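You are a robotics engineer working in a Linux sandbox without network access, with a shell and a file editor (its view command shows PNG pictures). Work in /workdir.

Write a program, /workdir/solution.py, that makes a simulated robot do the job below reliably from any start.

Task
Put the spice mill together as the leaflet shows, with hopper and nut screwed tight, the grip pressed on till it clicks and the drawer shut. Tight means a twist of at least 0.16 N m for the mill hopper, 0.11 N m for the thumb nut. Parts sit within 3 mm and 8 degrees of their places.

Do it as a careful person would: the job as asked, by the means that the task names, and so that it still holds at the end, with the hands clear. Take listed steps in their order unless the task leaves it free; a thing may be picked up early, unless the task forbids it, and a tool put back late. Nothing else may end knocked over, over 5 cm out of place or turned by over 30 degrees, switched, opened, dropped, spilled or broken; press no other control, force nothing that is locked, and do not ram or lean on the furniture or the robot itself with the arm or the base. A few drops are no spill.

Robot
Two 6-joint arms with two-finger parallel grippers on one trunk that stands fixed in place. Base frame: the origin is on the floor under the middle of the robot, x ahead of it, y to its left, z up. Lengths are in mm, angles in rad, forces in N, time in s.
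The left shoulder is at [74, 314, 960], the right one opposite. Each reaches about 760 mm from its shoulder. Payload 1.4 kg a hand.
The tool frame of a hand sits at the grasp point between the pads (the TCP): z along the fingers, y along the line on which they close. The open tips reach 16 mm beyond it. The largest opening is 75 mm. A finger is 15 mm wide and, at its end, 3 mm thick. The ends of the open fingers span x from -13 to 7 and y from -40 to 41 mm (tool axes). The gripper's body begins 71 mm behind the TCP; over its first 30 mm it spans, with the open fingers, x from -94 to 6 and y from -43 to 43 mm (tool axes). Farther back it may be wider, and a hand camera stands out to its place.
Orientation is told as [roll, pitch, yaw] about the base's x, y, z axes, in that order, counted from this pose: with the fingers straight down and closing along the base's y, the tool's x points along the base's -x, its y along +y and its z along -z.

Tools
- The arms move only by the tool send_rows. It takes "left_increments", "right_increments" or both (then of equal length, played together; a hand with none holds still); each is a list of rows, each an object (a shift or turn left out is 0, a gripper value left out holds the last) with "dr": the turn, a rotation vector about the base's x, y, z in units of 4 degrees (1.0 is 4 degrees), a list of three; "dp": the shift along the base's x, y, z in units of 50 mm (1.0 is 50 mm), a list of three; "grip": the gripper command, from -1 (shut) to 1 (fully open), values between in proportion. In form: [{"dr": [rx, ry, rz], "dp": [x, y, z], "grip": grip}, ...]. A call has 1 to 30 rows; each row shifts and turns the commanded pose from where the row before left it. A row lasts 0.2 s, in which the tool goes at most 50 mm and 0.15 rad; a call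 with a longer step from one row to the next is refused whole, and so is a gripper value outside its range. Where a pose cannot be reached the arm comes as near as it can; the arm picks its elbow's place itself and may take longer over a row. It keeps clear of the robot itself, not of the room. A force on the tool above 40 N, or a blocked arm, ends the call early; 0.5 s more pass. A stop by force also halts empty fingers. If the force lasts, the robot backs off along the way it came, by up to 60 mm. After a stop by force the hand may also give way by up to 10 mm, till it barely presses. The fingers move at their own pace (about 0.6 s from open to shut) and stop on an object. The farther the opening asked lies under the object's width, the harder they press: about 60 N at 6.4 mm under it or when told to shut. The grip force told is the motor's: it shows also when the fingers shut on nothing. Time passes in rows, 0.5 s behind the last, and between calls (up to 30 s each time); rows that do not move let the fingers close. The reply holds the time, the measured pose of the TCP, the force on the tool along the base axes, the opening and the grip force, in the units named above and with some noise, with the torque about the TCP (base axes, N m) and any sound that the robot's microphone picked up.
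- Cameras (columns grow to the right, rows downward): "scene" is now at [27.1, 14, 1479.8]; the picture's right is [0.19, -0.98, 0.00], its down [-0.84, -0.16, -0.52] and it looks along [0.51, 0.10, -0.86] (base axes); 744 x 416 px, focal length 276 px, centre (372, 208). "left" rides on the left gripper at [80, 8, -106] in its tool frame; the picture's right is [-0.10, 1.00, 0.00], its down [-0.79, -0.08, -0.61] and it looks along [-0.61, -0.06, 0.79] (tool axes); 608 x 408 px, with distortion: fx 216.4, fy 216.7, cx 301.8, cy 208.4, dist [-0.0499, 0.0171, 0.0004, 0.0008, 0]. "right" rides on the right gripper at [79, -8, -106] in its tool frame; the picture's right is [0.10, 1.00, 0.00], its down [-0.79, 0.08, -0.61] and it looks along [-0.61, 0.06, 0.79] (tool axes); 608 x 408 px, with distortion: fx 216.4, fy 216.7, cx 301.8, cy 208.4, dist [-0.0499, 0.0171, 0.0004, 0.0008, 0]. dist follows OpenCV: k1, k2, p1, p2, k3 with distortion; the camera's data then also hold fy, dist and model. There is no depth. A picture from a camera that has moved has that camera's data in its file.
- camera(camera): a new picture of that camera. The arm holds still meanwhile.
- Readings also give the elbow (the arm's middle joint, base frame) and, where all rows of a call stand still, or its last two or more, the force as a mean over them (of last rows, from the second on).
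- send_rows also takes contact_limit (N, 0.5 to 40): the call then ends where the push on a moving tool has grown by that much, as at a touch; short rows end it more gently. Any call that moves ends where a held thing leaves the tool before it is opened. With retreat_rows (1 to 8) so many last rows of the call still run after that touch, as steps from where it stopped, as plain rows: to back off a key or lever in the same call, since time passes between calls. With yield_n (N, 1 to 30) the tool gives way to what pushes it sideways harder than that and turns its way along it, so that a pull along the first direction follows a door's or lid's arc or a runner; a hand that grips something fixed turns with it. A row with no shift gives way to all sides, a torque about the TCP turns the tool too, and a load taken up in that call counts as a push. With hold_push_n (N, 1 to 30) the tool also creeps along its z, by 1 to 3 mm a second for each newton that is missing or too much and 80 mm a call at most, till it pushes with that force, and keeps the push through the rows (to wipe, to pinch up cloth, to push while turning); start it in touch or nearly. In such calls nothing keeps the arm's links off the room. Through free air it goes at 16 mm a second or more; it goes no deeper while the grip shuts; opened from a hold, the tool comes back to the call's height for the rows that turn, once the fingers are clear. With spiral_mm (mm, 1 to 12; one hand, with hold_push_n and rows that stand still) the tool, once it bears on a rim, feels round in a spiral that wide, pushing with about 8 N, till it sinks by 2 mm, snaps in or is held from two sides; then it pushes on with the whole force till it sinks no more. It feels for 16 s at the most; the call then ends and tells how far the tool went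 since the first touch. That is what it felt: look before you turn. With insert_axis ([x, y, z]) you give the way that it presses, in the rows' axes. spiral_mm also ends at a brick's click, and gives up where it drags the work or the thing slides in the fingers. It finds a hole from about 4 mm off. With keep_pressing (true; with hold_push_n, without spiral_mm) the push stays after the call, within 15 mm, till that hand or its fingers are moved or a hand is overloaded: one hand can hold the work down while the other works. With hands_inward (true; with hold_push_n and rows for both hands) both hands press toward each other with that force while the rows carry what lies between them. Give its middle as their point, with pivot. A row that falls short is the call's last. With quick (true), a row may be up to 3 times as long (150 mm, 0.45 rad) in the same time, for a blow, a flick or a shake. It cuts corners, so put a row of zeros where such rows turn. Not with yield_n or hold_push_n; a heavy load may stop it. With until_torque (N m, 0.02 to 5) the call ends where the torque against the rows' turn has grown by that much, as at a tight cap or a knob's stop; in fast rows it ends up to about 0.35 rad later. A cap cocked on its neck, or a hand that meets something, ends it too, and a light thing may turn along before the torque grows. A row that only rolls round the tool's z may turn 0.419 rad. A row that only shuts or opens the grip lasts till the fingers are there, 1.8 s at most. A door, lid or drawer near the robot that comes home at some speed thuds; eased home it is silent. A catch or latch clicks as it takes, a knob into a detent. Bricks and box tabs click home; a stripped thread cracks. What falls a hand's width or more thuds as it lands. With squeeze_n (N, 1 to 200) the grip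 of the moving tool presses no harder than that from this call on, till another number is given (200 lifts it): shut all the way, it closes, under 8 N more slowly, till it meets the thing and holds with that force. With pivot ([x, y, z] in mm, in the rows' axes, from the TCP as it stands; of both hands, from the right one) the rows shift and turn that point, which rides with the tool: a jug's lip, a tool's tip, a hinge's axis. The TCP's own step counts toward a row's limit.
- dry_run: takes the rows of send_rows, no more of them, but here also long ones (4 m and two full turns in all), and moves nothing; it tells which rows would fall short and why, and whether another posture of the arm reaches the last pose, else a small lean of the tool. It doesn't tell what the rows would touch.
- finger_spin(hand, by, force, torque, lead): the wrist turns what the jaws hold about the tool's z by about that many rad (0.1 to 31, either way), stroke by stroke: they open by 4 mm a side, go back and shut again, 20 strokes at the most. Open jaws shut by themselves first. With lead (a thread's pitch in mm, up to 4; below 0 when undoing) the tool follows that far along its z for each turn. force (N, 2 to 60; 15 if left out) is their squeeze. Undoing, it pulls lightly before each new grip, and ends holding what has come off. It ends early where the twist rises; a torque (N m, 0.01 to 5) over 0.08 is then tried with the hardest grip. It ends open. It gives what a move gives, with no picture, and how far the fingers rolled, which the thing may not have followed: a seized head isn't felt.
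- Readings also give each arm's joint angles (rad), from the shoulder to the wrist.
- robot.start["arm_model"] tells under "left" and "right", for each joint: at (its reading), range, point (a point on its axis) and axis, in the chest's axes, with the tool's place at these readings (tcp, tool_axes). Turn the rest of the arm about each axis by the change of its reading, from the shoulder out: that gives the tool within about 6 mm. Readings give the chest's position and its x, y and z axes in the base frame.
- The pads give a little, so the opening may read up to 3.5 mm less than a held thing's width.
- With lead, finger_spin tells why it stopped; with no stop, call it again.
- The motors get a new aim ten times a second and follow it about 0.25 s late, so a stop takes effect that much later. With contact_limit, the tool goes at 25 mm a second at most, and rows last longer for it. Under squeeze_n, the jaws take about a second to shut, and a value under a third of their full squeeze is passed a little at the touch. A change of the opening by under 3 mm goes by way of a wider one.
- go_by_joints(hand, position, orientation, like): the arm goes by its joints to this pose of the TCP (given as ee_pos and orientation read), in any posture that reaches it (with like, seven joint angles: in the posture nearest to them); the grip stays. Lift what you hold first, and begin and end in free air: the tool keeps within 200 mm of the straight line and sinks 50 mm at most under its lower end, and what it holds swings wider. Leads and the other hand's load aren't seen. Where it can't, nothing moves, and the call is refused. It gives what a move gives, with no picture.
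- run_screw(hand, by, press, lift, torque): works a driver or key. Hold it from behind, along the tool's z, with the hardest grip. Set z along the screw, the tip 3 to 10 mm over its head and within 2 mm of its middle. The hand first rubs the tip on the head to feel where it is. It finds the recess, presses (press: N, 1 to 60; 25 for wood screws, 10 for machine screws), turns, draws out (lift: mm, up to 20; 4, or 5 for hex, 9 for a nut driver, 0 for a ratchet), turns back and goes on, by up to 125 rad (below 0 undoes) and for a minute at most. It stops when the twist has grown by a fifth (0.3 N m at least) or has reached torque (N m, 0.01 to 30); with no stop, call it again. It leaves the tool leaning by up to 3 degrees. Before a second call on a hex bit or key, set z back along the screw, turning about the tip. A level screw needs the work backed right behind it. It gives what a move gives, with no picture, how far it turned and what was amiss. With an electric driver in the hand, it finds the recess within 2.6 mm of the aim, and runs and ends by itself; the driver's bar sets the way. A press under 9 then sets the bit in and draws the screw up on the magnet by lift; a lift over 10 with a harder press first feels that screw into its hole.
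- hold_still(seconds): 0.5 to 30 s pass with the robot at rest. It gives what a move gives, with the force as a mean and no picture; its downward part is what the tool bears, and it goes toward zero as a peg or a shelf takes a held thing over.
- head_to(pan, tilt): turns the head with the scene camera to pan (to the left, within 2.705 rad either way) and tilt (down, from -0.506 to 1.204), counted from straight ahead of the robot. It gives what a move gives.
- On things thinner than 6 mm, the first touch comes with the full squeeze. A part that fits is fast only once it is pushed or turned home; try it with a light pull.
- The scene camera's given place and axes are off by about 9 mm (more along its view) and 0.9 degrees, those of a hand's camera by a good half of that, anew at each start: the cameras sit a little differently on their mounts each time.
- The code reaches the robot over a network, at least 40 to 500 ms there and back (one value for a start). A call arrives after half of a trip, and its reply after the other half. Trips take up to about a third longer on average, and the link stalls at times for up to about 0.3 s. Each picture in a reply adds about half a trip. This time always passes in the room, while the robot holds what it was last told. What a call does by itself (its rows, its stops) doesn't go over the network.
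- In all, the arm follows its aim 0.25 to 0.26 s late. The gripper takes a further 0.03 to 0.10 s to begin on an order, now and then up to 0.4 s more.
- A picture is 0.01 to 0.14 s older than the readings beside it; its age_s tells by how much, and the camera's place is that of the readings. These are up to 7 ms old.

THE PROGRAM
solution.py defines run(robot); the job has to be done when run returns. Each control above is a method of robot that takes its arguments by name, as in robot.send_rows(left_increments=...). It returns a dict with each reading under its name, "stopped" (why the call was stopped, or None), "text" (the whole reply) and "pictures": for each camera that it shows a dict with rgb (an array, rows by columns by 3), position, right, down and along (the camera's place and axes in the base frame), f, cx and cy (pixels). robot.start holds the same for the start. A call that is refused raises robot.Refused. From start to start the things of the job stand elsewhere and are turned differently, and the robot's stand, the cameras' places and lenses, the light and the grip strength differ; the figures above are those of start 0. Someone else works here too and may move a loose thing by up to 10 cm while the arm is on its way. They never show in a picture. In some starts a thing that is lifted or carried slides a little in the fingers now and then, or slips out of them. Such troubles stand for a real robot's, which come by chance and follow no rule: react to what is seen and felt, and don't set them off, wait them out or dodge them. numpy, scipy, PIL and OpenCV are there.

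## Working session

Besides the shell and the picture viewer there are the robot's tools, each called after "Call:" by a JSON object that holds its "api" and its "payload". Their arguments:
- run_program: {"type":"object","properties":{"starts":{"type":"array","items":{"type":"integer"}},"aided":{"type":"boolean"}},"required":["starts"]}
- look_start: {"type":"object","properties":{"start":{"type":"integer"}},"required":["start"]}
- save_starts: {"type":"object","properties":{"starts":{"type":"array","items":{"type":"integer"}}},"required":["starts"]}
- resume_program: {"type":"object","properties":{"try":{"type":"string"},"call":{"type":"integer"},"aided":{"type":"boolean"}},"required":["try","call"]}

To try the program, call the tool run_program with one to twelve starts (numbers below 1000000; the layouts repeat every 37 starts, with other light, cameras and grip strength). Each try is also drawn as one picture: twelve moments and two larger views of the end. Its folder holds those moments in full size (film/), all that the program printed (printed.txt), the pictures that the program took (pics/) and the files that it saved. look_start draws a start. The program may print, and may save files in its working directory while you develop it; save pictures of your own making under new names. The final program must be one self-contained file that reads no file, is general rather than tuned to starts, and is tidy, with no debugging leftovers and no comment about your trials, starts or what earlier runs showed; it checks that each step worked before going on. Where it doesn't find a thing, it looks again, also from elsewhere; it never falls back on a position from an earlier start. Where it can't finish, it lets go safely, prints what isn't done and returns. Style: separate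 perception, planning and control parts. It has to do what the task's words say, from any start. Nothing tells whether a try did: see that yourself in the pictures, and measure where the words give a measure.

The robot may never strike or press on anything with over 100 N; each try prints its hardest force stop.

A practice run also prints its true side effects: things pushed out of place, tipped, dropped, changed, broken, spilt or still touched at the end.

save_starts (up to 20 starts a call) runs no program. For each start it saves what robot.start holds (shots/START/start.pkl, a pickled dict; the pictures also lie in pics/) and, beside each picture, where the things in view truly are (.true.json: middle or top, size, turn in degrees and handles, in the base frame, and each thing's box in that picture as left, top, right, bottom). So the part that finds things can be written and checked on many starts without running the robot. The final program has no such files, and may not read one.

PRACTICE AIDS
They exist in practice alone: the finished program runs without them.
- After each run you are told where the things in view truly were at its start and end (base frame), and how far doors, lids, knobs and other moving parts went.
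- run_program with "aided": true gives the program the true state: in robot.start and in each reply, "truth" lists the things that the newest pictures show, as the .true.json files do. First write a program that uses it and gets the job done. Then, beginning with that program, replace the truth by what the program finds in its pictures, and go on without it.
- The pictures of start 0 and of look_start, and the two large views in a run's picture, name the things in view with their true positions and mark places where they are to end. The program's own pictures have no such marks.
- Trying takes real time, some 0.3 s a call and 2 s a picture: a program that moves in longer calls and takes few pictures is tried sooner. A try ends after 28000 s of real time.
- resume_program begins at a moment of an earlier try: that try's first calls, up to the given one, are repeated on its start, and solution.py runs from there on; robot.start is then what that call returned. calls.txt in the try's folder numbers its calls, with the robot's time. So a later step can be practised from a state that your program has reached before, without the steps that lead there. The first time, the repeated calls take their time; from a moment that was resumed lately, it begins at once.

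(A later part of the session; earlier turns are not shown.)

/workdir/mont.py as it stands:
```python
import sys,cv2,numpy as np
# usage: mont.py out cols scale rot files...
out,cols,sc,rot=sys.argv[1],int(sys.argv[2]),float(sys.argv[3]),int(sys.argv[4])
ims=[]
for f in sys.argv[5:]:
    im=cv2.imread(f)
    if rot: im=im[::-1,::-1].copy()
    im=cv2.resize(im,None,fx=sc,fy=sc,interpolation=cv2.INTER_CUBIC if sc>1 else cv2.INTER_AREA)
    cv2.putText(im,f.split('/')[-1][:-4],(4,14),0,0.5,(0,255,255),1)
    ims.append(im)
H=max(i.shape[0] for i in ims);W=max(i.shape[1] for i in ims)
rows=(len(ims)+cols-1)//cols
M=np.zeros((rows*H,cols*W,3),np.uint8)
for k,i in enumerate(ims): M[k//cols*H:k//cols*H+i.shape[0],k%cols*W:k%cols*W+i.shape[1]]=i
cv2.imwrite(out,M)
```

View /workdir/runs/006_start9/pics/000_scene.png

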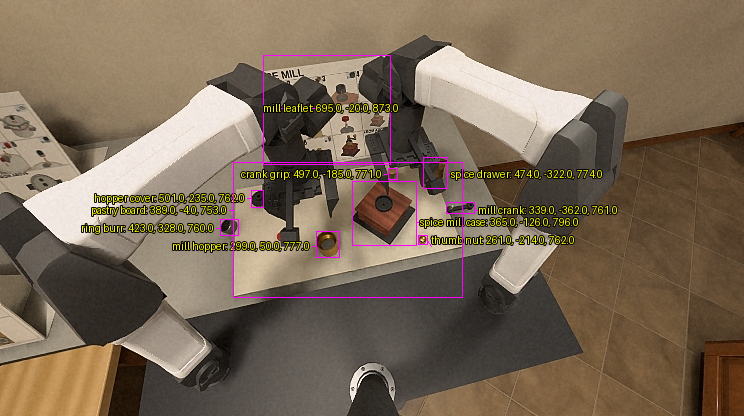

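View /workdir/runs/005_start0/film.png

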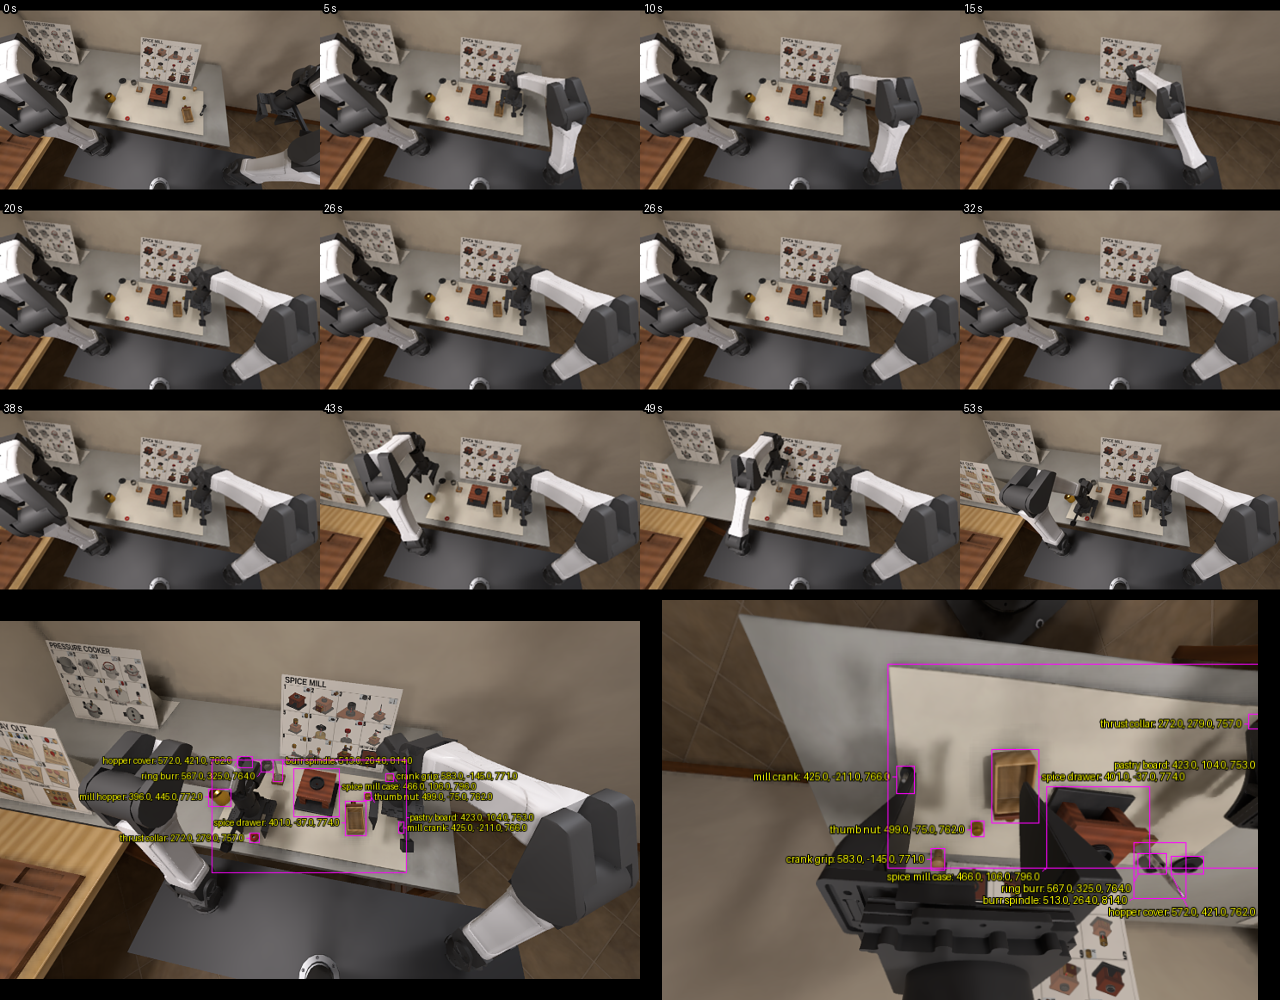

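```bash
cd /workdir; P=runs/005_start0/pics; python3 mont.py v/a.png 2 1.2 1 $P/013_right.png $P/016_right.png $P/018_right.png $P/021_right.png $P/025_right.png $P/032_right.png; python3 mont.py v/b.png 2 1.2 1 $P/070_left.png $P/072_left.png $P/079_left.png $P/081_left.png $P/083_left.png $P/085_left.png
```

```text
(no output)
```

View /workdir/v/a.png

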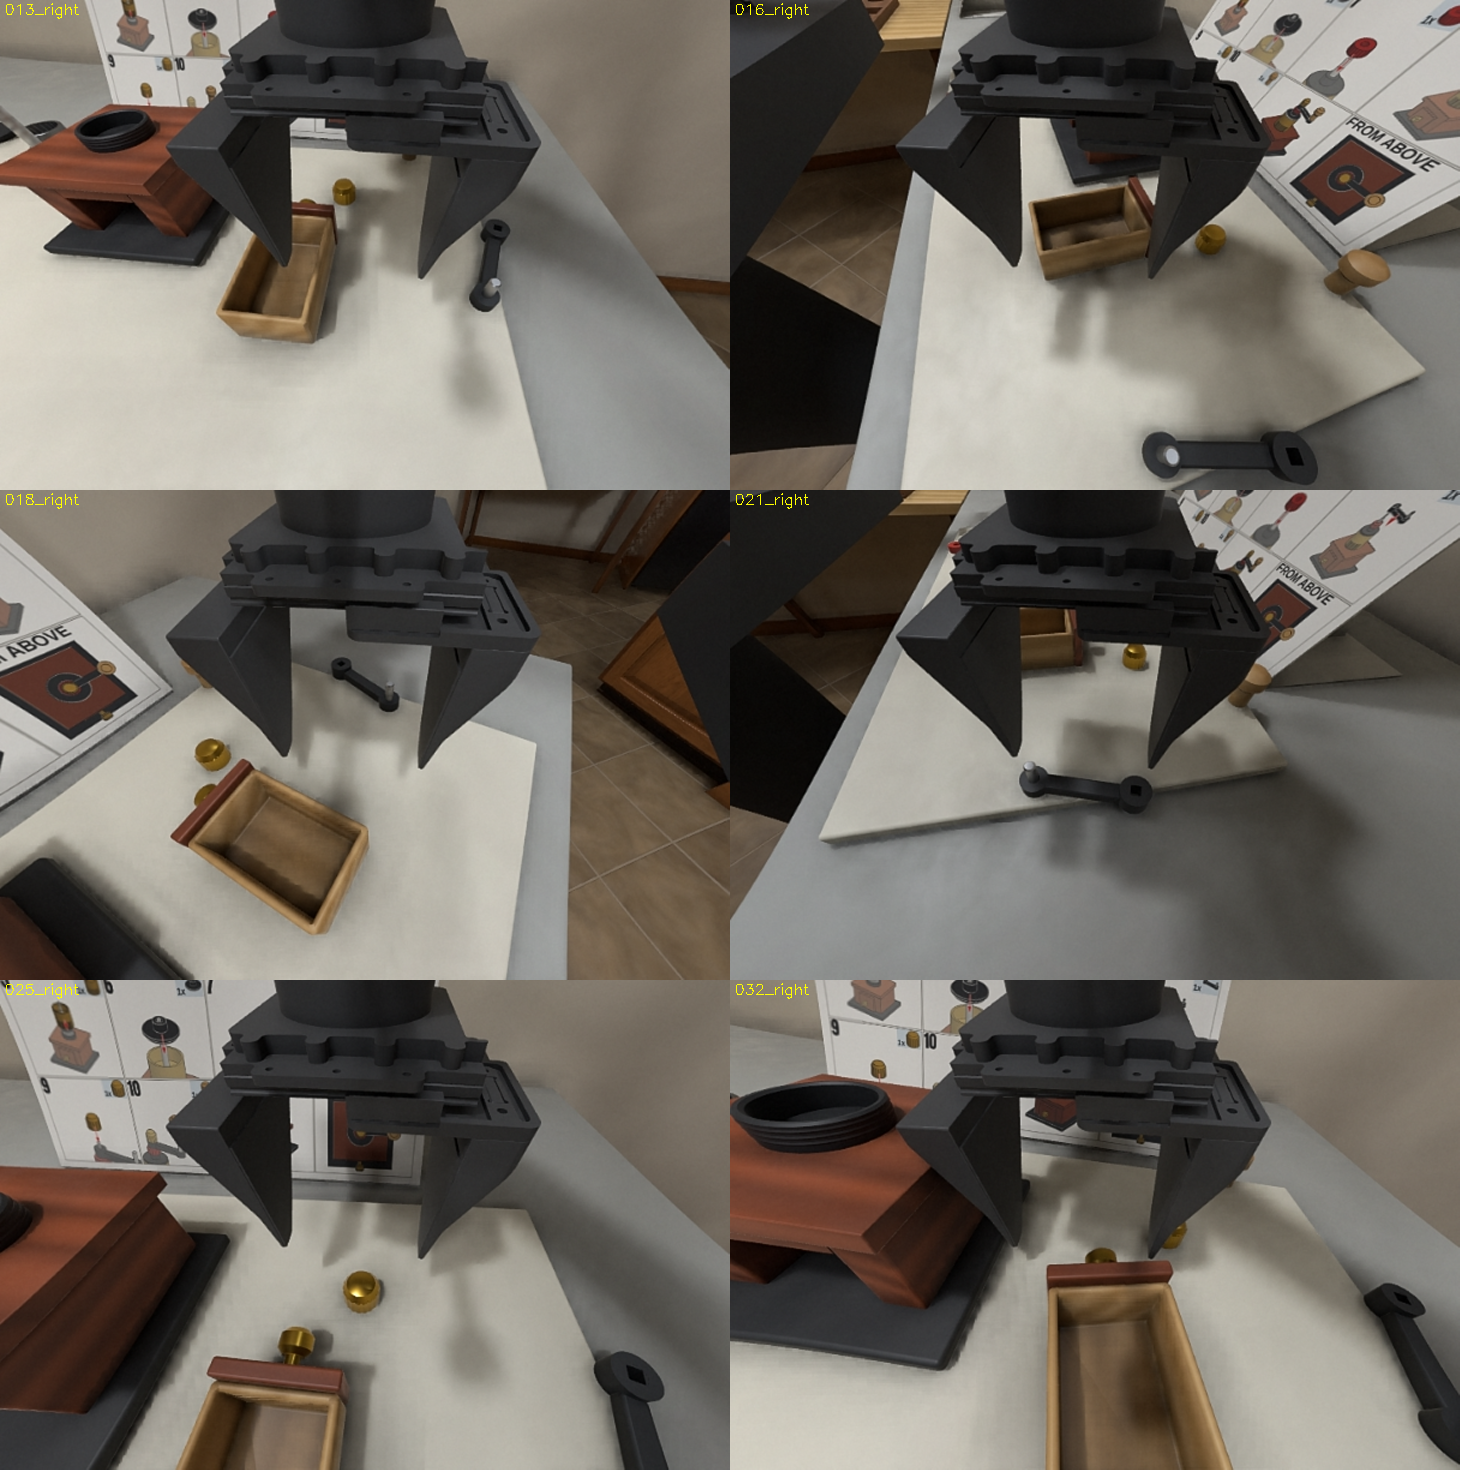

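View /workdir/v/b.png

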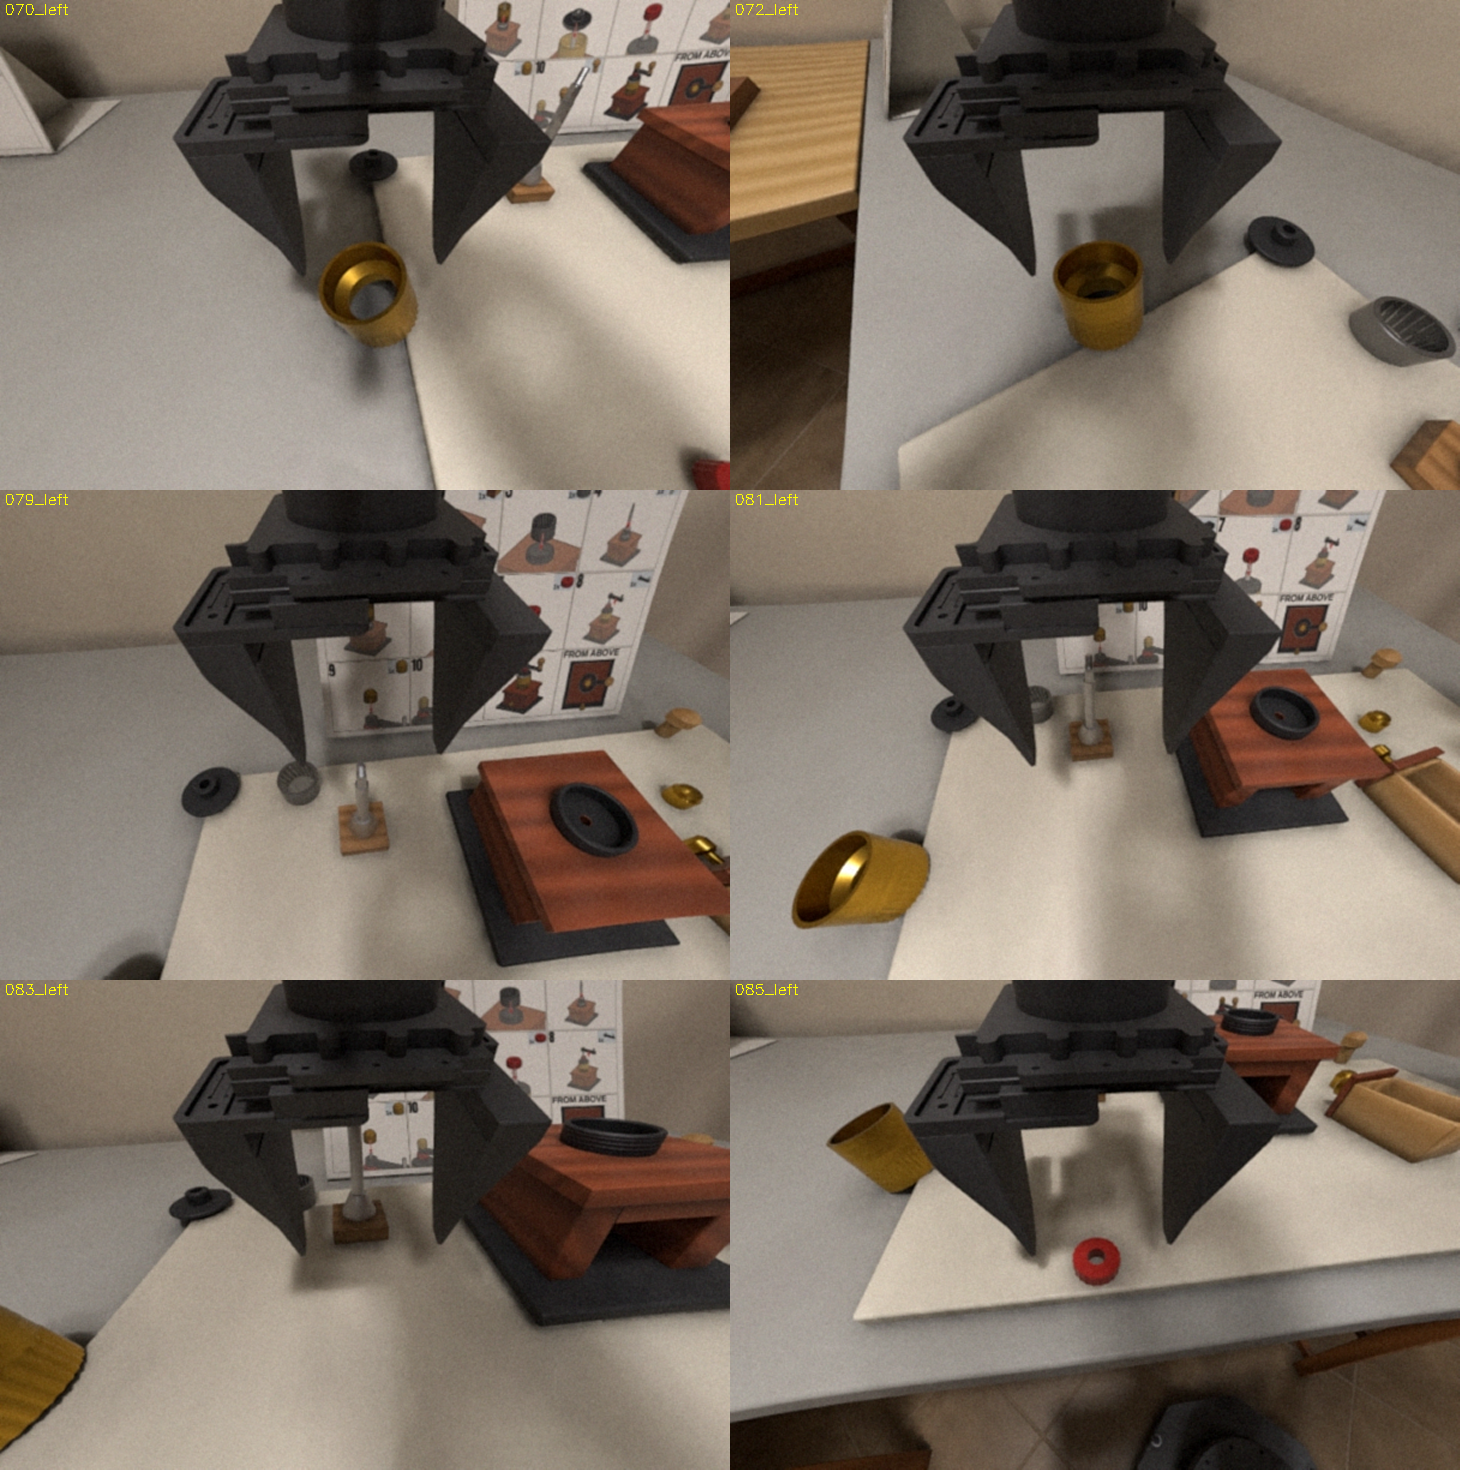

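```bash
cd /workdir; cat > k0.py <<'E'
import pickle,numpy as np
from scipy.spatial.transform import Rotation as Rot
np.set_printoptions(precision=3,suppress=True,linewidth=150)
for s in (0,1,5,9):
  d=pickle.load(open(f'shots/{s}/start.pkl','rb'))
  print(s,d['chest position'])
  for h in ('left','right'):
    m=d['arm_model'][h]
    P=np.array(m['point']);A=np.array(m['axis']);q=np.array(m['at'])
    tcp=np.array(m['tcp']);R=np.array(m['tool_axes']).T
    ref=np.array([0,0,0,np.pi/2,np.pi/2,np.pi/2,0])
    for i in range(7):
        if i==2: continue
        r=Rot.from_rotvec(A[i]/np.linalg.norm(A[i])*(ref[i]-q[i])).as_matrix()
        for j in range(i+1,7):
            P[j]=P[i]+r@(P[j]-P[i]);A[j]=r@A[j]
        tcp=P[i]+r@(tcp-P[i]);R=r@R
    print(h,np.hstack([P,A]),tcp,R.T.ravel(),sep='\n') if s<2 else print(tcp,R.T.ravel())
for s in range(37):
  d=pickle.load(open(f'shots/{s}/start.pkl','rb'))
  print(s,d['chest position'],d['left_ee_pos'],d['right_ee_pos'],d['head pan, tilt'],[ (p['f'],p['cx'],p['cy'],p['rgb'].shape[:2]) for p in d['pictures'].values()], d['pictures']['left']['dist'][:2])
E
python3 k0.py
```

```text
0 [0.1, 0.0, 959.9]
left
[[ 60.    300.    -40.9     0.      0.     -1.   ]
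 [ 80.014 300.006   0.     -0.      1.      0.   ]
 [ 80.014 300.006   0.      0.      0.      0.   ]
 [ 79.951 299.938 263.98   -0.      1.      0.   ]
 [325.    299.945 324.033  -0.      1.      0.   ]
 [364.518 300.029 250.02    1.      0.      0.   ]
 [324.98  300.051 214.726  -0.      0.      1.   ]]
[281.056 299.959  83.754]
[-1. -0. -0. -0.  1. -0.  0. -0. -1.]
right
[[  60.    -300.     -40.9      0.       0.       1.   ]
 [  80.    -299.924   -0.       0.       1.       0.   ]
 [  80.    -299.924   -0.       0.       0.       0.   ]
 [  79.992 -299.948  264.037    0.       1.       0.   ]
 [ 325.023 -300.002  323.99     0.       1.      -0.   ]
 [ 364.463 -299.966  250.038   -1.       0.      -0.   ]
 [ 324.996 -299.997  214.689    0.      -0.      -1.   ]]
[ 280.973 -299.959   83.762]
[-1.  0. -0.  0.  1. -0.  0. -0. -1.]
1 [0.1, 0.1, 960.0]
left
[[ 60.    300.    -40.9     0.      0.     -1.   ]
 [ 79.964 299.992   0.     -0.      1.      0.   ]
 [ 79.964 299.992   0.      0.      0.      0.   ]
 [ 79.98  299.988 264.046  -0.      1.     -0.   ]
 [325.051 300.006 323.965  -0.      1.     -0.   ]
 [364.538 300.014 249.988   1.      0.     -0.   ]
 [325.047 299.991 214.665   0.      0.      1.   ]]
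[281.023 300.053  83.738]
[-1. -0.  0. -0.  1. -0. -0. -0. -1.]
right
[[  60.    -300.     -40.9      0.       0.       1.   ]
 [  80.001 -299.951    0.       0.       1.       0.   ]
 [  80.001 -299.951    0.       0.       0.       0.   ]
 [  79.991 -299.928  264.021    0.       1.      -0.   ]
 [ 325.004 -299.99   323.978    0.       1.      -0.   ]
 [ 364.532 -300.022  250.005   -1.       0.      -0.   ]
 [ 325.037 -300.007  214.676    0.      -0.      -1.   ]]
[ 280.995 -300.074   83.721]
[-1.  0.  0.  0.  1. -0.  0. -0. -1.]
5 [0.0, -0.0, 960.1]
[281.004 299.959  83.736] [-1.  0.  0.  0.  1.  0. -0.  0. -1.]
[ 280.987 -300.015   83.757] [-1.  0. -0.  0.  1.  0.  0.  0. -1.]
9 [0.2, 0.1, 959.7]
[280.931 299.997  83.67 ] [-1. -0.  0. -0.  1. -0. -0. -0. -1.]
[ 280.998 -299.957   83.727] [-1. -0. -0. -0.  1.  0.  0.  0. -1.]
0 [0.1, 0.0, 959.9] [220.3, 500.1, 1028.9] [291.9, -415.3, 998.1] [0.188, 1.03] [(276.0, 372.0, 208.0, (416, 744)), (216.4, 301.8, 208.4, (408, 608)), (216.4, 301.8, 208.4, (408, 608))] [-0.05   0.017]
1 [0.1, 0.1, 960.0] [282.6, 322.4, 999.0] [273.0, -0.1, 999.4] [0.52, 1.082] [(257.2, 372.0, 208.0, (416, 744)), (216.4, 301.8, 208.4, (408, 608)), (216.4, 301.8, 208.4, (408, 608))] [-0.05   0.017]
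2 [-0.1, 0.1, 960.0] [282.1, 437.7, 998.7] [283.2, -176.4, 999.6] [-0.223, 0.935] [(335.7, 372.0, 208.0, (416, 744)), (216.4, 301.8, 208.4, (408, 608)), (216.4, 301.8, 208.4, (408, 608))] [-0.05   0.017]
3 [0.1, 0.0, 960.0] [323.1, 295.5, 999.7] [272.0, -24.4, 998.4] [0.244, 1.101] [(329.3, 372.0, 208.0, (416, 744)), (216.4, 301.8, 208.4, (408, 608)), (216.4, 301.8, 208.4, (408, 608))] [-0.05   0.017]
4 [-0.1, 0.1, 959.9] [302.5, 141.1, 999.7] [267.2, -456.2, 997.8] [0.138, 1.026] [(326.2, 372.0, 208.0, (416, 744)), (216.4, 301.8, 208.4, (408, 608)), (216.4, 301.8, 208.4, (408, 608))] [-0.05   0.017]
5 [0.0, -0.0, 960.1] [305.1, 134.4, 999.4] [276.1, -442.3, 997.1] [0.188, 1.011] [(321.2, 372.0, 208.0, (416, 744)), (216.4, 301.8, 208.4, (408, 608)), (216.4, 301.8, 208.4, (408, 608))] [-0.05   0.017]
6 [-0.2, -0.1, 960.0] [285.5, 167.3, 999.4] [268.2, -66.3, 999.4] [0.045, 0.904] [(264.6, 372.0, 208.0, (416, 744)), (216.4, 301.8, 208.4, (408, 608)), (216.4, 301.8, 208.4, (408, 608))] [-0.05   0.017]
7 [-0.0, -0.1, 959.9] [220.6, 494.5, 1033.5] [264.8, -71.6, 998.9] [0.113, 1.051] [(319.9, 372.0, 208.0, (416, 744)), (216.4, 301.8, 208.4, (408, 608)), (216.4, 301.8, 208.4, (408, 608))] [-0.05   0.017]
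8 [0.2, -0.0, 960.0] [270.7, 448.1, 998.2] [286.6, -170.9, 998.7] [-0.262, 1.107] [(334.2, 372.0, 208.0, (416, 744)), (216.4, 301.8, 208.4, (408, 608)), (216.4, 301.8, 208.4, (408, 608))] [-0.05   0.017]
9 [0.2, 0.1, 959.7] [267.3, 60.7, 1020.5] [303.6, -145.6, 1002.3] [-0.218, 1.082] [(268.2, 372.0, 208.0, (416, 744)), (216.4, 301.8, 208.4, (408, 608)), (216.4, 301.8, 208.4, (408, 608))] [-0.05   0.017]
10 [0.1, -0.2, 960.0] [261.7, 76.8, 999.9] [289.8, -167.1, 999.4] [-0.19, 1.058] [(293.0, 372.0, 208.0, (416, 744)), (216.4, 301.8, 208.4, (408, 608)), (216.4, 301.8, 208.4, (408, 608))] [-0.05   0.017]
11 [0.1, 0.0, 959.9] [288.0, 168.4, 1000.4] [281.6, -432.7, 998.5] [0.087, 1.037] [(249.1, 372.0, 208.0, (416, 744)), (216.4, 301.8, 208.4, (408, 608)), (216.4, 301.8, 208.4, (408, 608))] [-0.05   0.017]
12 [-0.1, -0.0, 959.9] [310.0, 127.1, 999.6] [266.2, -63.5, 998.9] [0.129, 1.066] [(258.0, 372.0, 208.0, (416, 744)), (216.4, 301.8, 208.4, (408, 608)), (216.4, 301.8, 208.4, (408, 608))] [-0.05   0.017]
13 [0.1, 0.0, 960.2] [253.5, 476.9, 997.2] [260.7, -82.9, 999.2] [0.073, 1.115] [(285.4, 372.0, 208.0, (416, 744)), (216.4, 301.8, 208.4, (408, 608)), (216.4, 301.8, 208.4, (408, 608))] [-0.05   0.017]
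14 [-0.0, 0.1, 959.9] [261.6, 460.8, 1018.7] [310.3, -126.5, 999.5] [0.031, 1.033] [(291.8, 372.0, 208.0, (416, 744)), (216.4, 301.8, 208.4, (408, 608)), (216.4, 301.8, 208.4, (408, 608))] [-0.05   0.017]
15 [-0.1, -0.1, 959.9] [307.0, 133.0, 999.9] [314.0, -117.3, 999.4] [0.065, 1.018] [(298.8, 372.0, 208.0, (416, 744)), (216.4, 301.8, 208.4, (408, 608)), (216.4, 301.8, 208.4, (408, 608))] [-0.05   0.017]
16 [0.0, -0.0, 960.0] [279.0, 280.8, 999.3] [270.7, -41.3, 999.0] [0.129, 1.042] [(284.6, 372.0, 208.0, (416, 744)), (216.4, 301.8, 208.4, (408, 608)), (216.4, 301.8, 208.4, (408, 608))] [-0.05   0.017]
17 [0.0, 0.1, 960.0] [174.1, 532.3, 999.1] [272.9, -7.6, 1000.2] [0.419, 1.047] [(278.7, 372.0, 208.0, (416, 744)), (216.4, 301.8, 208.4, (408, 608)), (216.4, 301.8, 208.4, (408, 608))] [-0.05   0.017]
18 [0.0, -0.1, 959.9] [295.3, 159.8, 999.3] [306.0, -133.0, 999.1] [0.059, 1.035] [(298.2, 372.0, 208.0, (416, 744)), (216.4, 301.8, 208.4, (408, 608)), (216.4, 301.8, 208.4, (408, 608))] [-0.05   0.017]
19 [0.1, 0.1, 959.9] [248.8, 377.5, 998.7] [398.5, -302.2, 883.1] [0.717, 1.016] [(296.9, 372.0, 208.0, (416, 744)), (216.4, 301.8, 208.4, (408, 608)), (216.4, 301.8, 208.4, (408, 608))] [-0.05   0.017]
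20 [-0.0, -0.1, 960.2] [309.9, 124.2, 999.5] [251.4, -472.8, 1021.2] [-0.136, 1.035] [(279.8, 372.0, 208.0, (416, 744)), (216.4, 301.8, 208.4, (408, 608)), (216.4, 301.8, 208.4, (408, 608))] [-0.05   0.017]
21 [-0.1, -0.0, 960.0] [210.7, 514.1, 1021.6] [275.0, -16.2, 999.0] [0.258, 1.018] [(285.6, 372.0, 208.0, (416, 744)), (216.4, 301.8, 208.4, (408, 608)), (216.4, 301.8, 208.4, (408, 608))] [-0.05   0.017]
22 [0.0, -0.1, 959.9] [295.4, 156.0, 999.4] [312.5, -115.1, 1000.2] [0.15, 1.059] [(308.0, 372.0, 208.0, (416, 744)), (216.4, 301.8, 208.4, (408, 608)), (216.4, 301.8, 208.4, (408, 608))] [-0.05   0.017]
23 [0.2, -0.0, 960.0] [328.1, 343.2, 999.5] [273.9, -6.9, 999.5] [0.463, 1.019] [(256.4, 372.0, 208.0, (416, 744)), (216.4, 301.8, 208.4, (408, 608)), (216.4, 301.8, 208.4, (408, 608))] [-0.05   0.017]
24 [-0.0, 0.2, 960.0] [288.2, 172.5, 999.2] [281.9, -435.1, 996.9] [0.038, 1.011] [(282.4, 372.0, 208.0, (416, 744)), (216.4, 301.8, 208.4, (408, 608)), (216.4, 301.8, 208.4, (408, 608))] [-0.05   0.017]
25 [-0.1, 0.1, 960.2] [303.0, 144.0, 999.5] [299.1, -146.8, 999.4] [0.012, 0.976] [(330.2, 372.0, 208.0, (416, 744)), (216.4, 301.8, 208.4, (408, 608)), (216.4, 301.8, 208.4, (408, 608))] [-0.05   0.017]
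26 [-0.0, 0.1, 959.9] [204.8, 518.4, 1000.0] [267.0, -47.0, 999.5] [0.222, 1.08] [(306.8, 372.0, 208.0, (416, 744)), (216.4, 301.8, 208.4, (408, 608)), (216.4, 301.8, 208.4, (408, 608))] [-0.05   0.017]
27 [0.1, 0.0, 960.0] [226.1, 503.0, 999.6] [268.3, -59.8, 999.2] [0.021, 1.061] [(278.0, 372.0, 208.0, (416, 744)), (216.4, 301.8, 208.4, (408, 608)), (216.4, 301.8, 208.4, (408, 608))] [-0.05   0.017]
28 [-0.0, 0.0, 960.0] [198.7, 509.1, 1002.2] [299.2, -397.3, 997.1] [0.243, 1.155] [(324.9, 372.0, 208.0, (416, 744)), (216.4, 301.8, 208.4, (408, 608)), (216.4, 301.8, 208.4, (408, 608))] [-0.05   0.017]
29 [-0.2, -0.0, 959.9] [306.4, 247.4, 999.5] [304.0, -385.8, 997.2] [0.168, 1.084] [(248.2, 372.0, 208.0, (416, 744)), (216.4, 301.8, 208.4, (408, 608)), (216.4, 301.8, 208.4, (408, 608))] [-0.05   0.017]
30 [-0.0, 0.0, 960.0] [252.7, 476.7, 997.8] [260.3, -77.3, 1020.5] [0.119, 1.033] [(321.9, 372.0, 208.0, (416, 744)), (216.4, 301.8, 208.4, (408, 608)), (216.4, 301.8, 208.4, (408, 608))] [-0.05   0.017]
31 [0.0, -0.2, 960.0] [325.6, 215.7, 999.2] [265.7, -61.3, 999.5] [0.199, 1.028] [(289.1, 372.0, 208.0, (416, 744)), (216.4, 301.8, 208.4, (408, 608)), (216.4, 301.8, 208.4, (408, 608))] [-0.05   0.017]
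32 [-0.0, 0.0, 959.9] [292.1, 158.3, 999.5] [264.9, -70.2, 998.7] [0.159, 0.888] [(252.5, 372.0, 208.0, (416, 744)), (216.4, 301.8, 208.4, (408, 608)), (216.4, 301.8, 208.4, (408, 608))] [-0.05   0.017]
33 [-0.2, 0.1, 960.1] [278.4, 438.9, 997.0] [321.1, -228.7, 999.7] [-0.323, 1.005] [(340.2, 372.0, 208.0, (416, 744)), (216.4, 301.8, 208.4, (408, 608)), (216.4, 301.8, 208.4, (408, 608))] [-0.05   0.017]
34 [-0.1, -0.0, 959.8] [262.0, 72.7, 1025.5] [258.5, -470.1, 999.1] [0.182, 1.07] [(310.1, 372.0, 208.0, (416, 744)), (216.4, 301.8, 208.4, (408, 608)), (216.4, 301.8, 208.4, (408, 608))] [-0.05   0.017]
35 [-0.0, 0.0, 960.0] [304.8, 140.4, 999.6] [261.6, -78.4, 999.3] [0.052, 1.068] [(316.1, 372.0, 208.0, (416, 744)), (216.4, 301.8, 208.4, (408, 608)), (216.4, 301.8, 208.4, (408, 608))] [-0.05   0.017]
36 [-0.0, -0.2, 960.1] [271.3, 444.7, 998.4] [290.0, -159.9, 1000.7] [0.094, 1.028] [(264.8, 372.0, 208.0, (416, 744)), (216.4, 301.8, 208.4, (408, 608)), (216.4, 301.8, 208.4, (408, 608))] [-0.05   0.017]
```

```bash
mkdir -p /workdir/dev && cd /workdir/dev && cat > kin.py <<'E'
import numpy as np, pickle, os
from scipy.spatial.transform import Rotation as Rot
DOWN=np.diag([-1.,1,-1])
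BASE={'left':np.array([60.,300,960]),'right':np.array([60.,-300,960])}
L1=264.;L2=np.hypot(245,60);A2=np.arctan2(60,245)
LO=np.array([-2.5,-1.536,0.24,-1.536,-1.536,-2.059]);HI=np.array([2.5,2.059,3.054,1.536,1.536,2.059])
def rv(v): return Rot.from_rotvec(v).as_matrix()
def lg(R): return Rot.from_matrix(R).as_rotvec()
def rx(a): return rv([a,0,0])
def ry(a): return rv([0,a,0])
def rz(a): return rv([0,0,a])
def T(R=np.eye(3),p=(0,0,0)):
    M=np.eye(4);M[:3,:3]=R;M[:3,3]=p;return M
inv=np.linalg.inv
def fk(h,q):
    a,q2,q3,q4,ph,ps=q
    e=np.array([20,0,0])+ry(q2)@[0,0,L1]
    j4=e+ry(q2+q3-np.pi/2)@[245,0,60]
    th=q2+q3+q4-np.pi
    w=j4+ry(th)@[0,0,-74]
    R=ry(th)@rx(ph)@rz(ps)@DOWN
    p=w+R@[44,0,166.27]
    return T(rz(a)@R,BASE[h]+rz(a)@p)
def ik(h,M):
    R=M[:3,:3];w=M[:3,3]-R@[44,0,166.27]-BASE[h]
    a=np.arctan2(w[1],w[0]);w=rz(-a)@w
    th,ph,ps=Rot.from_matrix(rz(-a)@R@DOWN).as_euler('YXZ')
    j=w+ry(th)@[0,0,74]-[20,0,0]
    d=np.hypot(j[0],j[2])
    c=(d*d-L1*L1-L2*L2)/(2*L1*L2)
    if abs(c)>1: return None
    b=np.arccos(c)
    q2=np.arctan2(j[0],j[2])-np.arctan2(L2*np.sin(b),L1+L2*np.cos(b))
    q3=b+A2
    return np.array([a,q2,q3,th+np.pi-q2-q3,ph,ps])
def ok(h,M,m=0.05):
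    q=ik(h,M)
    return q is not None and (q>LO+m).all() and (q<HI-m).all() and q[2]>0.55
def qread(r,h):
    j=r[h+'_joint angles'];s=1 if h=='left' else -1
    return np.array([-s*j[0],j[1],j[3],j[4],s*(j[5]-np.pi/2),s*j[6]])
def pread(r,h):
    return T(Rot.from_euler('xyz',r[h+'_orientation']).as_matrix()@DOWN,r[h+'_ee_pos'])
def tool(p,yaw=0,pitch=0,roll=0):
    return T(rz(yaw)@ry(-pitch)@rx(roll)@DOWN,p)
class Dev:
    def __init__(s,robot):
        s.robot=robot;s.r=robot.start;s.cmd={h:pread(s.r,h) for h in BASE};s.n=0;s.truth={}
        s.note(s.r)
    def note(s,r):
        for t in r.get('truth') or []: s.truth[t['name']]=t
    def pose(s,h): return pread(s.r,h)
    def show(s,h,tag=''):
        r=s.r;print(tag,'t',r['time'],r[h+'_ee_pos'],r[h+'_orientation'],'F',r[h+'_ft_force'],'M',r[h+'_torque'],'gap',r[h+'_finger_gap'],r[h+'_grip_force'],r['stopped'],{k:v for k,v in r.items() if not k.startswith(('left_','right_','chest','head','stops so','left joints','right joints')) and k not in('text','pictures','truth','time','stopped','arm_model')} or '')
    def rows(s,h,rows,**kw):
        for i in range(0,len(rows),30):
            s.r=s.robot.send_rows(**{h+'_increments':rows[i:i+30]},**kw)
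            if s.r['stopped']:
                s.show(h,'STOP');s.cmd[h]=s.pose(h);return False
        return True
    def path(s,h,Ms,step=45,**kw):
        rows=[];c=s.cmd[h]
        for M in Ms:
            dp=M[:3,3]-c[:3,3];dr=lg(M[:3,:3]@c[:3,:3].T)
            n=max(1,int(np.ceil(max(np.linalg.norm(dp)/step,np.linalg.norm(dr)/0.14))))
            rows+=[dict(dp=(dp/n/50).tolist(),dr=(np.degrees(dr)/n/4).tolist())]*n
            c=M
        s.cmd[h]=c
        return s.rows(h,rows,**kw)
    def line(s,h,M,**kw): return s.path(h,[M],**kw)
    def jpath(s,h,A,B):
        qa,qb=ik(h,A),ik(h,B)
        n=max(1,int(np.ceil(max(np.abs(qa-qb).max()/0.1,np.linalg.norm(A[:3,3]-B[:3,3])/40))))
        return [fk(h,qa+(qb-qa)*k/n) for k in range(1,n+1)]
    def go(s,h,M,z=None):
        if not ok(h,M,0.0): print('unreachable',M[:3,3],ik(h,M));return False
        c=s.cmd[h]
        if z is None: return s.path(h,s.jpath(h,c,M))
        def up(X):
            Y=X.copy();Y[2,3]=max(z,X[2,3])
            for k in range(40):
                if ok(h,Y,0.0): break
                d=Y[:3,3]-BASE[h];ax=np.cross(d,[0,0,1]);Y[:3,:3]=rv(0.04*ax/np.linalg.norm(ax))@Y[:3,:3]
            return Y
        A,B=up(c),up(M)
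        return s.path(h,s.jpath(h,c,A)+s.jpath(h,A,B)+s.jpath(h,B,M))
    def shift(s,h,d,**kw):
        M=s.cmd[h].copy();M[:3,3]+=d;return s.line(h,M,**kw)
    def grip(s,h,gap,**kw):
        return s.rows(h,[dict(grip=float(np.clip(gap/37.5-1,-1,1)))],**kw)
    def snap(s,h,tag=''):
        r=s.robot.camera(camera=h);s.note(r)
        d=dict(pic=r['pictures'][h],cam=h,read={k:v for k,v in s.r.items() if k!='pictures'},truth=dict(s.truth),tag=tag,cmd=dict(s.cmd))
        pickle.dump(d,open('snap_%03d.pkl'%s.n,'wb'));print('snap',s.n,h,tag);s.n+=1
        return d
def camtool(h,eye,target,yaw=None,off=0.25):
    """tool pose with the camera at eye and target `off` rad from the camera's axis, on the free side of the picture"""
    d=np.array(target,float)-eye;yaw=np.arctan2(d[1],d[0]) if yaw is None else yaw
    pitch=np.arctan2(np.hypot(d[0],d[1]),-d[2])-0.656+off
    M=tool([0,0,0],yaw,pitch);M[:3,3]=eye-M[:3,:3]@[80,8 if h=='left' else -8,-106]
    return M
E
python3 -c "
from kin import *
np.set_printoptions(precision=3,suppress=True)
d=pickle.load(open('../shots/1/start.pkl','rb'))
for h in BASE:
    q=qread(d,h);print(q,ik(h,pread(d,h)));print(fk(h,q)-pread(d,h))
    p=d['pictures'][h];C=T(np.array([p['right'],p['down'],p['along']]).T,p['position']);print(inv(pread(d,h))@C)
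d=pickle.load(open('../shots/7/start.pkl','rb'))
for h in BASE:
    p=d['pictures'][h];C=T(np.array([p['right'],p['down'],p['along']]).T,p['position']);print(inv(pread(d,h))@C)
for p in (0,15,30,45):
    print(p,[(z,max(r for r in range(250,800) if ok('left',tool([60+r,300,z],0,np.radians(p))))) for z in (760,800,850,900,950,1000)])
for yw in (60,90,110):
    print('yaw',yw,[(z,max(r for r in range(250,800) if ok('left',tool([60+r,300,z],np.radians(yw),0)))) for z in (760,800,850,900,950,1000)])
"
cd /workdir; python3 -c "
import pickle,cv2,numpy as np
ims=[]
for s in range(37):
    d=pickle.load(open(f'shots/{s}/start.pkl','rb'))
    o=[]
    for h in ('left','right','scene'):
        g=d['pictures'][h]['rgb'].astype(np.float32)
        l=np.abs(cv2.Laplacian(g[...,1],cv2.CV_32F))
        o.append('%s mean %s noise %.1f p99.5 %.0f'%(h,g.reshape(-1,3).mean(0).round(),np.median(l),np.percentile(l,99.5)))
    print(s,*o)
"
```

```text
[ 0.08  -0.019  1.768  1.391  0.003 -0.086] [ 0.081 -0.018  1.768  1.389  0.003 -0.086]
[[ 0.     0.001 -0.001 -0.373]
 [ 0.001 -0.     0.    -0.258]
 [ 0.001  0.    -0.     0.246]
 [ 0.     0.     0.     0.   ]]
[[  -0.097   -0.787   -0.61    79.629]
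 [   0.995   -0.076   -0.06     8.219]
 [   0.      -0.613    0.79  -106.035]
 [   0.       0.       0.       1.   ]]
[ 0.86   0.501  1.121  1.517  0.005 -0.859] [ 0.86   0.5    1.121  1.517  0.006 -0.856]
[[-0.     0.003  0.     0.221]
 [ 0.003  0.    -0.002  0.054]
 [-0.    -0.002 -0.    -0.645]
 [ 0.     0.     0.     0.   ]]
[[   0.097   -0.786   -0.611   79.642]
 [   0.995    0.077    0.059   -7.047]
 [   0.001   -0.614    0.789 -105.093]
 [   0.       0.       0.       1.   ]]
[[  -0.099   -0.787   -0.609   79.495]
 [   0.995   -0.078   -0.06     7.704]
 [  -0.      -0.613    0.79  -106.165]
 [   0.       0.       0.       1.   ]]
[[   0.098   -0.787   -0.609   79.569]
 [   0.995    0.078    0.06    -8.32 ]
 [  -0.      -0.612    0.791 -105.86 ]
 [   0.       0.       0.       1.   ]]
0 [(760, 484), (800, 479), (850, 469), (900, 448), (950, 407), (1000, 332)]
15 [(760, 547), (800, 542), (850, 531), (900, 515), (950, 493), (1000, 462)]
30 [(760, 611), (800, 607), (850, 597), (900, 582), (950, 562), (1000, 534)]
45 [(760, 668), (800, 667), (850, 660), (900, 648), (950, 631), (1000, 608)]
yaw 60 [(760, 505), (800, 500), (850, 489), (900, 468), (950, 427), (1000, 352)]
yaw 90 [(760, 526), (800, 521), (850, 511), (900, 490), (950, 449), (1000, 373)]
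yaw 110 [(760, 541), (800, 537), (850, 526), (900, 505), (950, 464), (1000, 389)]
0 left mean [114. 102.  91.] noise 6.0 p99.5 51 right mean [106.  98.  89.] noise 2.0 p99.5 91 scene mean [115. 105.  95.] noise 5.0 p99.5 112
1 left mean [113. 102.  89.] noise 2.0 p99.5 27 right mean [105.  95.  80.] noise 2.0 p99.5 64 scene mean [112. 101.  87.] noise 4.0 p99.5 244
2 left mean [106.  96.  84.] noise 5.0 p99.5 35 right mean [101.  90.  75.] noise 2.0 p99.5 88 scene mean [106. 103.  92.] noise 5.0 p99.5 115
3 left mean [113. 114. 108.] noise 4.0 p99.5 43 right mean [83. 85. 76.] noise 3.0 p99.5 61 scene mean [128. 122. 115.] noise 3.0 p99.5 237
4 left mean [90. 89. 82.] noise 2.0 p99.5 42 right mean [95. 78. 65.] noise 5.0 p99.5 43 scene mean [89. 78. 62.] noise 4.0 p99.5 71
5 left mean [107. 102.  90.] noise 5.0 p99.5 66 right mean [95. 85. 70.] noise 5.0 p99.5 40 scene mean [121. 106.  89.] noise 6.0 p99.5 174
6 left mean [127. 114.  98.] noise 4.0 p99.5 78 right mean [108.  93.  77.] noise 3.0 p99.5 97 scene mean [113. 103.  91.] noise 4.0 p99.5 243
7 left mean [132. 117.  98.] noise 3.0 p99.5 66 right mean [125. 107.  89.] noise 2.0 p99.5 58 scene mean [144. 132. 117.] noise 4.0 p99.5 238
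8 left mean [106.  94.  79.] noise 2.0 p99.5 68 right mean [102.  89.  74.] noise 6.0 p99.5 52 scene mean [116. 117. 110.] noise 2.0 p99.5 197
9 left mean [110. 103.  88.] noise 3.0 p99.5 27 right mean [132. 123. 105.] noise 6.0 p99.5 36 scene mean [123. 107.  89.] noise 6.0 p99.5 236
10 left mean [116. 115. 111.] noise 2.0 p99.5 63 right mean [123. 112. 100.] noise 3.0 p99.5 31 scene mean [128. 116. 106.] noise 4.0 p99.5 97
11 left mean [101.  88.  77.] noise 3.0 p99.5 44 right mean [90. 82. 72.] noise 4.0 p99.5 59 scene mean [102.  94.  87.] noise 4.0 p99.5 245
12 left mean [109.  96.  81.] noise 2.0 p99.5 96 right mean [86. 81. 71.] noise 2.0 p99.5 32 scene mean [104.  91.  78.] noise 3.0 p99.5 136
13 left mean [98. 93. 86.] noise 4.0 p99.5 120 right mean [89. 83. 72.] noise 5.0 p99.5 72 scene mean [113. 107.  97.] noise 2.0 p99.5 109
14 left mean [88. 85. 75.] noise 4.0 p99.5 88 right mean [103. 100.  91.] noise 4.0 p99.5 72 scene mean [101. 101.  97.] noise 3.0 p99.5 140
15 left mean [116. 101.  83.] noise 2.0 p99.5 42 right mean [118. 101.  83.] noise 4.0 p99.5 35 scene mean [113. 100.  86.] noise 4.0 p99.5 150
16 left mean [90. 86. 76.] noise 4.0 p99.5 32 right mean [96. 92. 81.] noise 3.0 p99.5 49 scene mean [104. 100.  92.] noise 5.0 p99.5 246
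17 left mean [101.  90.  82.] noise 3.0 p99.5 24 right mean [98. 91. 84.] noise 2.0 p99.5 47 scene mean [108. 102.  96.] noise 6.0 p99.5 287
18 left mean [138. 125. 111.] noise 3.0 p99.5 31 right mean [122. 109.  95.] noise 4.0 p99.5 39 scene mean [128. 115. 103.] noise 2.0 p99.5 103
19 left mean [88. 81. 74.] noise 3.0 p99.5 30 right mean [94. 85. 75.] noise 4.0 p99.5 75 scene mean [105.  95.  82.] noise 5.0 p99.5 134
20 left mean [135. 126. 110.] noise 4.0 p99.5 48 right mean [117. 106.  89.] noise 3.0 p99.5 127 scene mean [117. 107.  94.] noise 5.0 p99.5 200
21 left mean [94. 82. 67.] noise 5.0 p99.5 37 right mean [102.  91.  74.] noise 2.0 p99.5 61 scene mean [120. 113.  98.] noise 2.0 p99.5 220
22 left mean [111.  97.  83.] noise 2.0 p99.5 55 right mean [96. 89. 77.] noise 3.0 p99.5 35 scene mean [126. 112.  98.] noise 5.0 p99.5 248
23 left mean [136. 121. 103.] noise 2.0 p99.5 29 right mean [112.  97.  81.] noise 3.0 p99.5 34 scene mean [114. 100.  83.] noise 2.0 p99.5 227
24 left mean [109.  95.  75.] noise 5.0 p99.5 41 right mean [96. 81. 63.] noise 2.0 p99.5 89 scene mean [110.  98.  81.] noise 3.0 p99.5 199
25 left mean [102.  91.  79.] noise 4.0 p99.5 77 right mean [101.  90.  77.] noise 3.0 p99.5 52 scene mean [115. 105.  95.] noise 5.0 p99.5 143
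26 left mean [123. 106.  89.] noise 6.0 p99.5 59 right mean [119. 104.  88.] noise 2.0 p99.5 70 scene mean [130. 118. 105.] noise 2.0 p99.5 130
27 left mean [112. 103.  93.] noise 3.0 p99.5 63 right mean [100.  93.  81.] noise 2.0 p99.5 26 scene mean [107. 100.  91.] noise 3.0 p99.5 242
28 left mean [111. 101.  83.] noise 5.0 p99.5 89 right mean [93. 81. 66.] noise 2.0 p99.5 56 scene mean [103.  92.  77.] noise 5.0 p99.5 153
29 left mean [127. 109.  91.] noise 4.0 p99.5 47 right mean [110.  96.  79.] noise 2.0 p99.5 43 scene mean [106.  92.  77.] noise 3.0 p99.5 253
30 left mean [108.  89.  72.] noise 3.0 p99.5 101 right mean [108.  95.  82.] noise 5.0 p99.5 40 scene mean [144. 133. 122.] noise 3.0 p99.5 135
31 left mean [103.  99.  87.] noise 3.0 p99.5 94 right mean [143. 128. 109.] noise 2.0 p99.5 107 scene mean [120. 113. 103.] noise 2.0 p99.5 294
32 left mean [101.  92.  78.] noise 4.0 p99.5 83 right mean [104.  89.  73.] noise 3.0 p99.5 113 scene mean [135. 123. 107.] noise 3.0 p99.5 295
33 left mean [109. 100.  90.] noise 4.0 p99.5 61 right mean [124. 118. 105.] noise 5.0 p99.5 58 scene mean [108.  99.  86.] noise 4.0 p99.5 226
34 left mean [100.  90.  72.] noise 5.0 p99.5 48 right mean [83. 71. 53.] noise 3.0 p99.5 26 scene mean [107.  93.  74.] noise 6.0 p99.5 108
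35 left mean [98. 93. 83.] noise 2.0 p99.5 33 right mean [107. 102.  93.] noise 2.0 p99.5 53 scene mean [107. 100.  93.] noise 6.0 p99.5 130
36 left mean [95. 90. 81.] noise 4.0 p99.5 96 right mean [101.  94.  84.] noise 3.0 p99.5 59 scene mean [102.  93.  84.] noise 3.0 p99.5 124
```

```bash
cd /workdir; cat >> dev/kin.py <<'E'
def hand_pts(h,gap=75):
    P=[]
    for s in(-1,1):
        for t in np.linspace(0,1,6):
            for x in (7,-13-70*t):
                for y in (gap/2,gap/2+3+25*t): P.append([x,s*y,16-87*t])
    for x in(-94,-44,6):
        for y in(-50,0,50): P.append([x,y,-71])
    c=np.array([80,8 if h=='left' else -8,-106]);d=np.array([-.79,0,-.61]);a=np.array([-.61,0,.79])
    for i in(-22,0,22):
        for j in(-22,0,22):
            for k in(3,-25): P.append(c+[0,i,0]+j*d+k*a)
    return np.array(P,float)
def clear(h,M,truth,gap=75,m=10):
    P=hand_pts(h,gap)@M[:3,:3].T+M[:3,3]
    if P[:,2].min()<752+m: return False
    for n,t in truth.items():
        if n in('pastry board','mill leaflet'): continue
        L=(P-t['centre'])@rz(np.radians(t['yaw']))
        if ((np.abs(L[:,0])<t['size'][0]/2+m)&(np.abs(L[:,1])<t['size'][1]/2+m)&(P[:,2]<t['foot_top_z'][1]+m)).any(): return False
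    x0=truth['burr spindle']['centre'][0]+117
    if (P[:,0]>x0+(P[:,2]-740)*0.25-20).any(): return False
    return True
E
cat > solution.py <<'E'
import sys; sys.path.insert(0,'/workdir/dev')
from kin import *
def run(robot):
    D=Dev(robot)
    park={'left':tool([250,450,1000]),'right':tool([250,-450,1000])}
    for h in park: D.go(h,park[h])
    D.snap('scene')
    t=D.truth
    sp=np.array(t['burr spindle']['centre']);x0=sp[0]+117;yc=sp[1]-160
    for h in('left','right'):
        for g in (75,55,35,15,0):
            D.grip(h,g);D.snap(h,'gap')
        D.grip(h,75)
        # leaflet
        for y in ((yc+140,yc+30) if h=='left' else (yc-60,yc-170)):
            for z in (950,885):
                for xx in (0,-20,-40,-60):
                    M=tool([x0+(z-740)*0.25-40+xx,y,z],0,0.75)
                    if ok(h,M) and clear(h,M,t):
                        D.go(h,M,z=960);D.snap(h,'leaflet');break
        # case
        c=np.array(t['spice mill case']['centre'])
        az0=np.arctan2(*(c-BASE[h])[1::-1])
        for az,el,dist in ((0,1.2,220),(0,0.8,200),(0,0.45,200),(0,0.2,200),(az0,0.9,170),(az0*1.5,0.6,200),(-az0*0.5,0.6,200)):
            for off in (0.4,0.5,0.3):
                M=camtool(h,c+dist*np.array([-np.cos(el)*np.cos(az),-np.cos(el)*np.sin(az),np.sin(el)]),c,off=off)
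                if ok(h,M) and clear(h,M,t):
                    D.go(h,M,z=950);D.snap(h,'case');break
        for n in t:
            if n in('pastry board','mill leaflet','spice mill case'): continue
            c=np.array(t[n]['centre'])
            if (c[1]>yc)!=(h=='left'): continue
            az0=np.arctan2(*(c-BASE[h])[1::-1])
            for el in (1.2,0.8,0.45):
                done=False
                for dist in range(70 if max(t[n]['size'])<80 else 110,200,15):
                    for az in az0+np.array([0,0.4,-0.4,0.8,-0.8,1.2,-1.2]):
                        M=camtool(h,c+dist*np.array([-np.cos(el)*np.cos(az),-np.cos(el)*np.sin(az),np.sin(el)]),c,off=0.42)
                        if ok(h,M) and clear(h,M,t):
                            D.go(h,M,z=930);D.snap(h,n);done=True;break
                    if done: break
        D.go(h,park[h],z=950)
E
```

```text
(no output)
```

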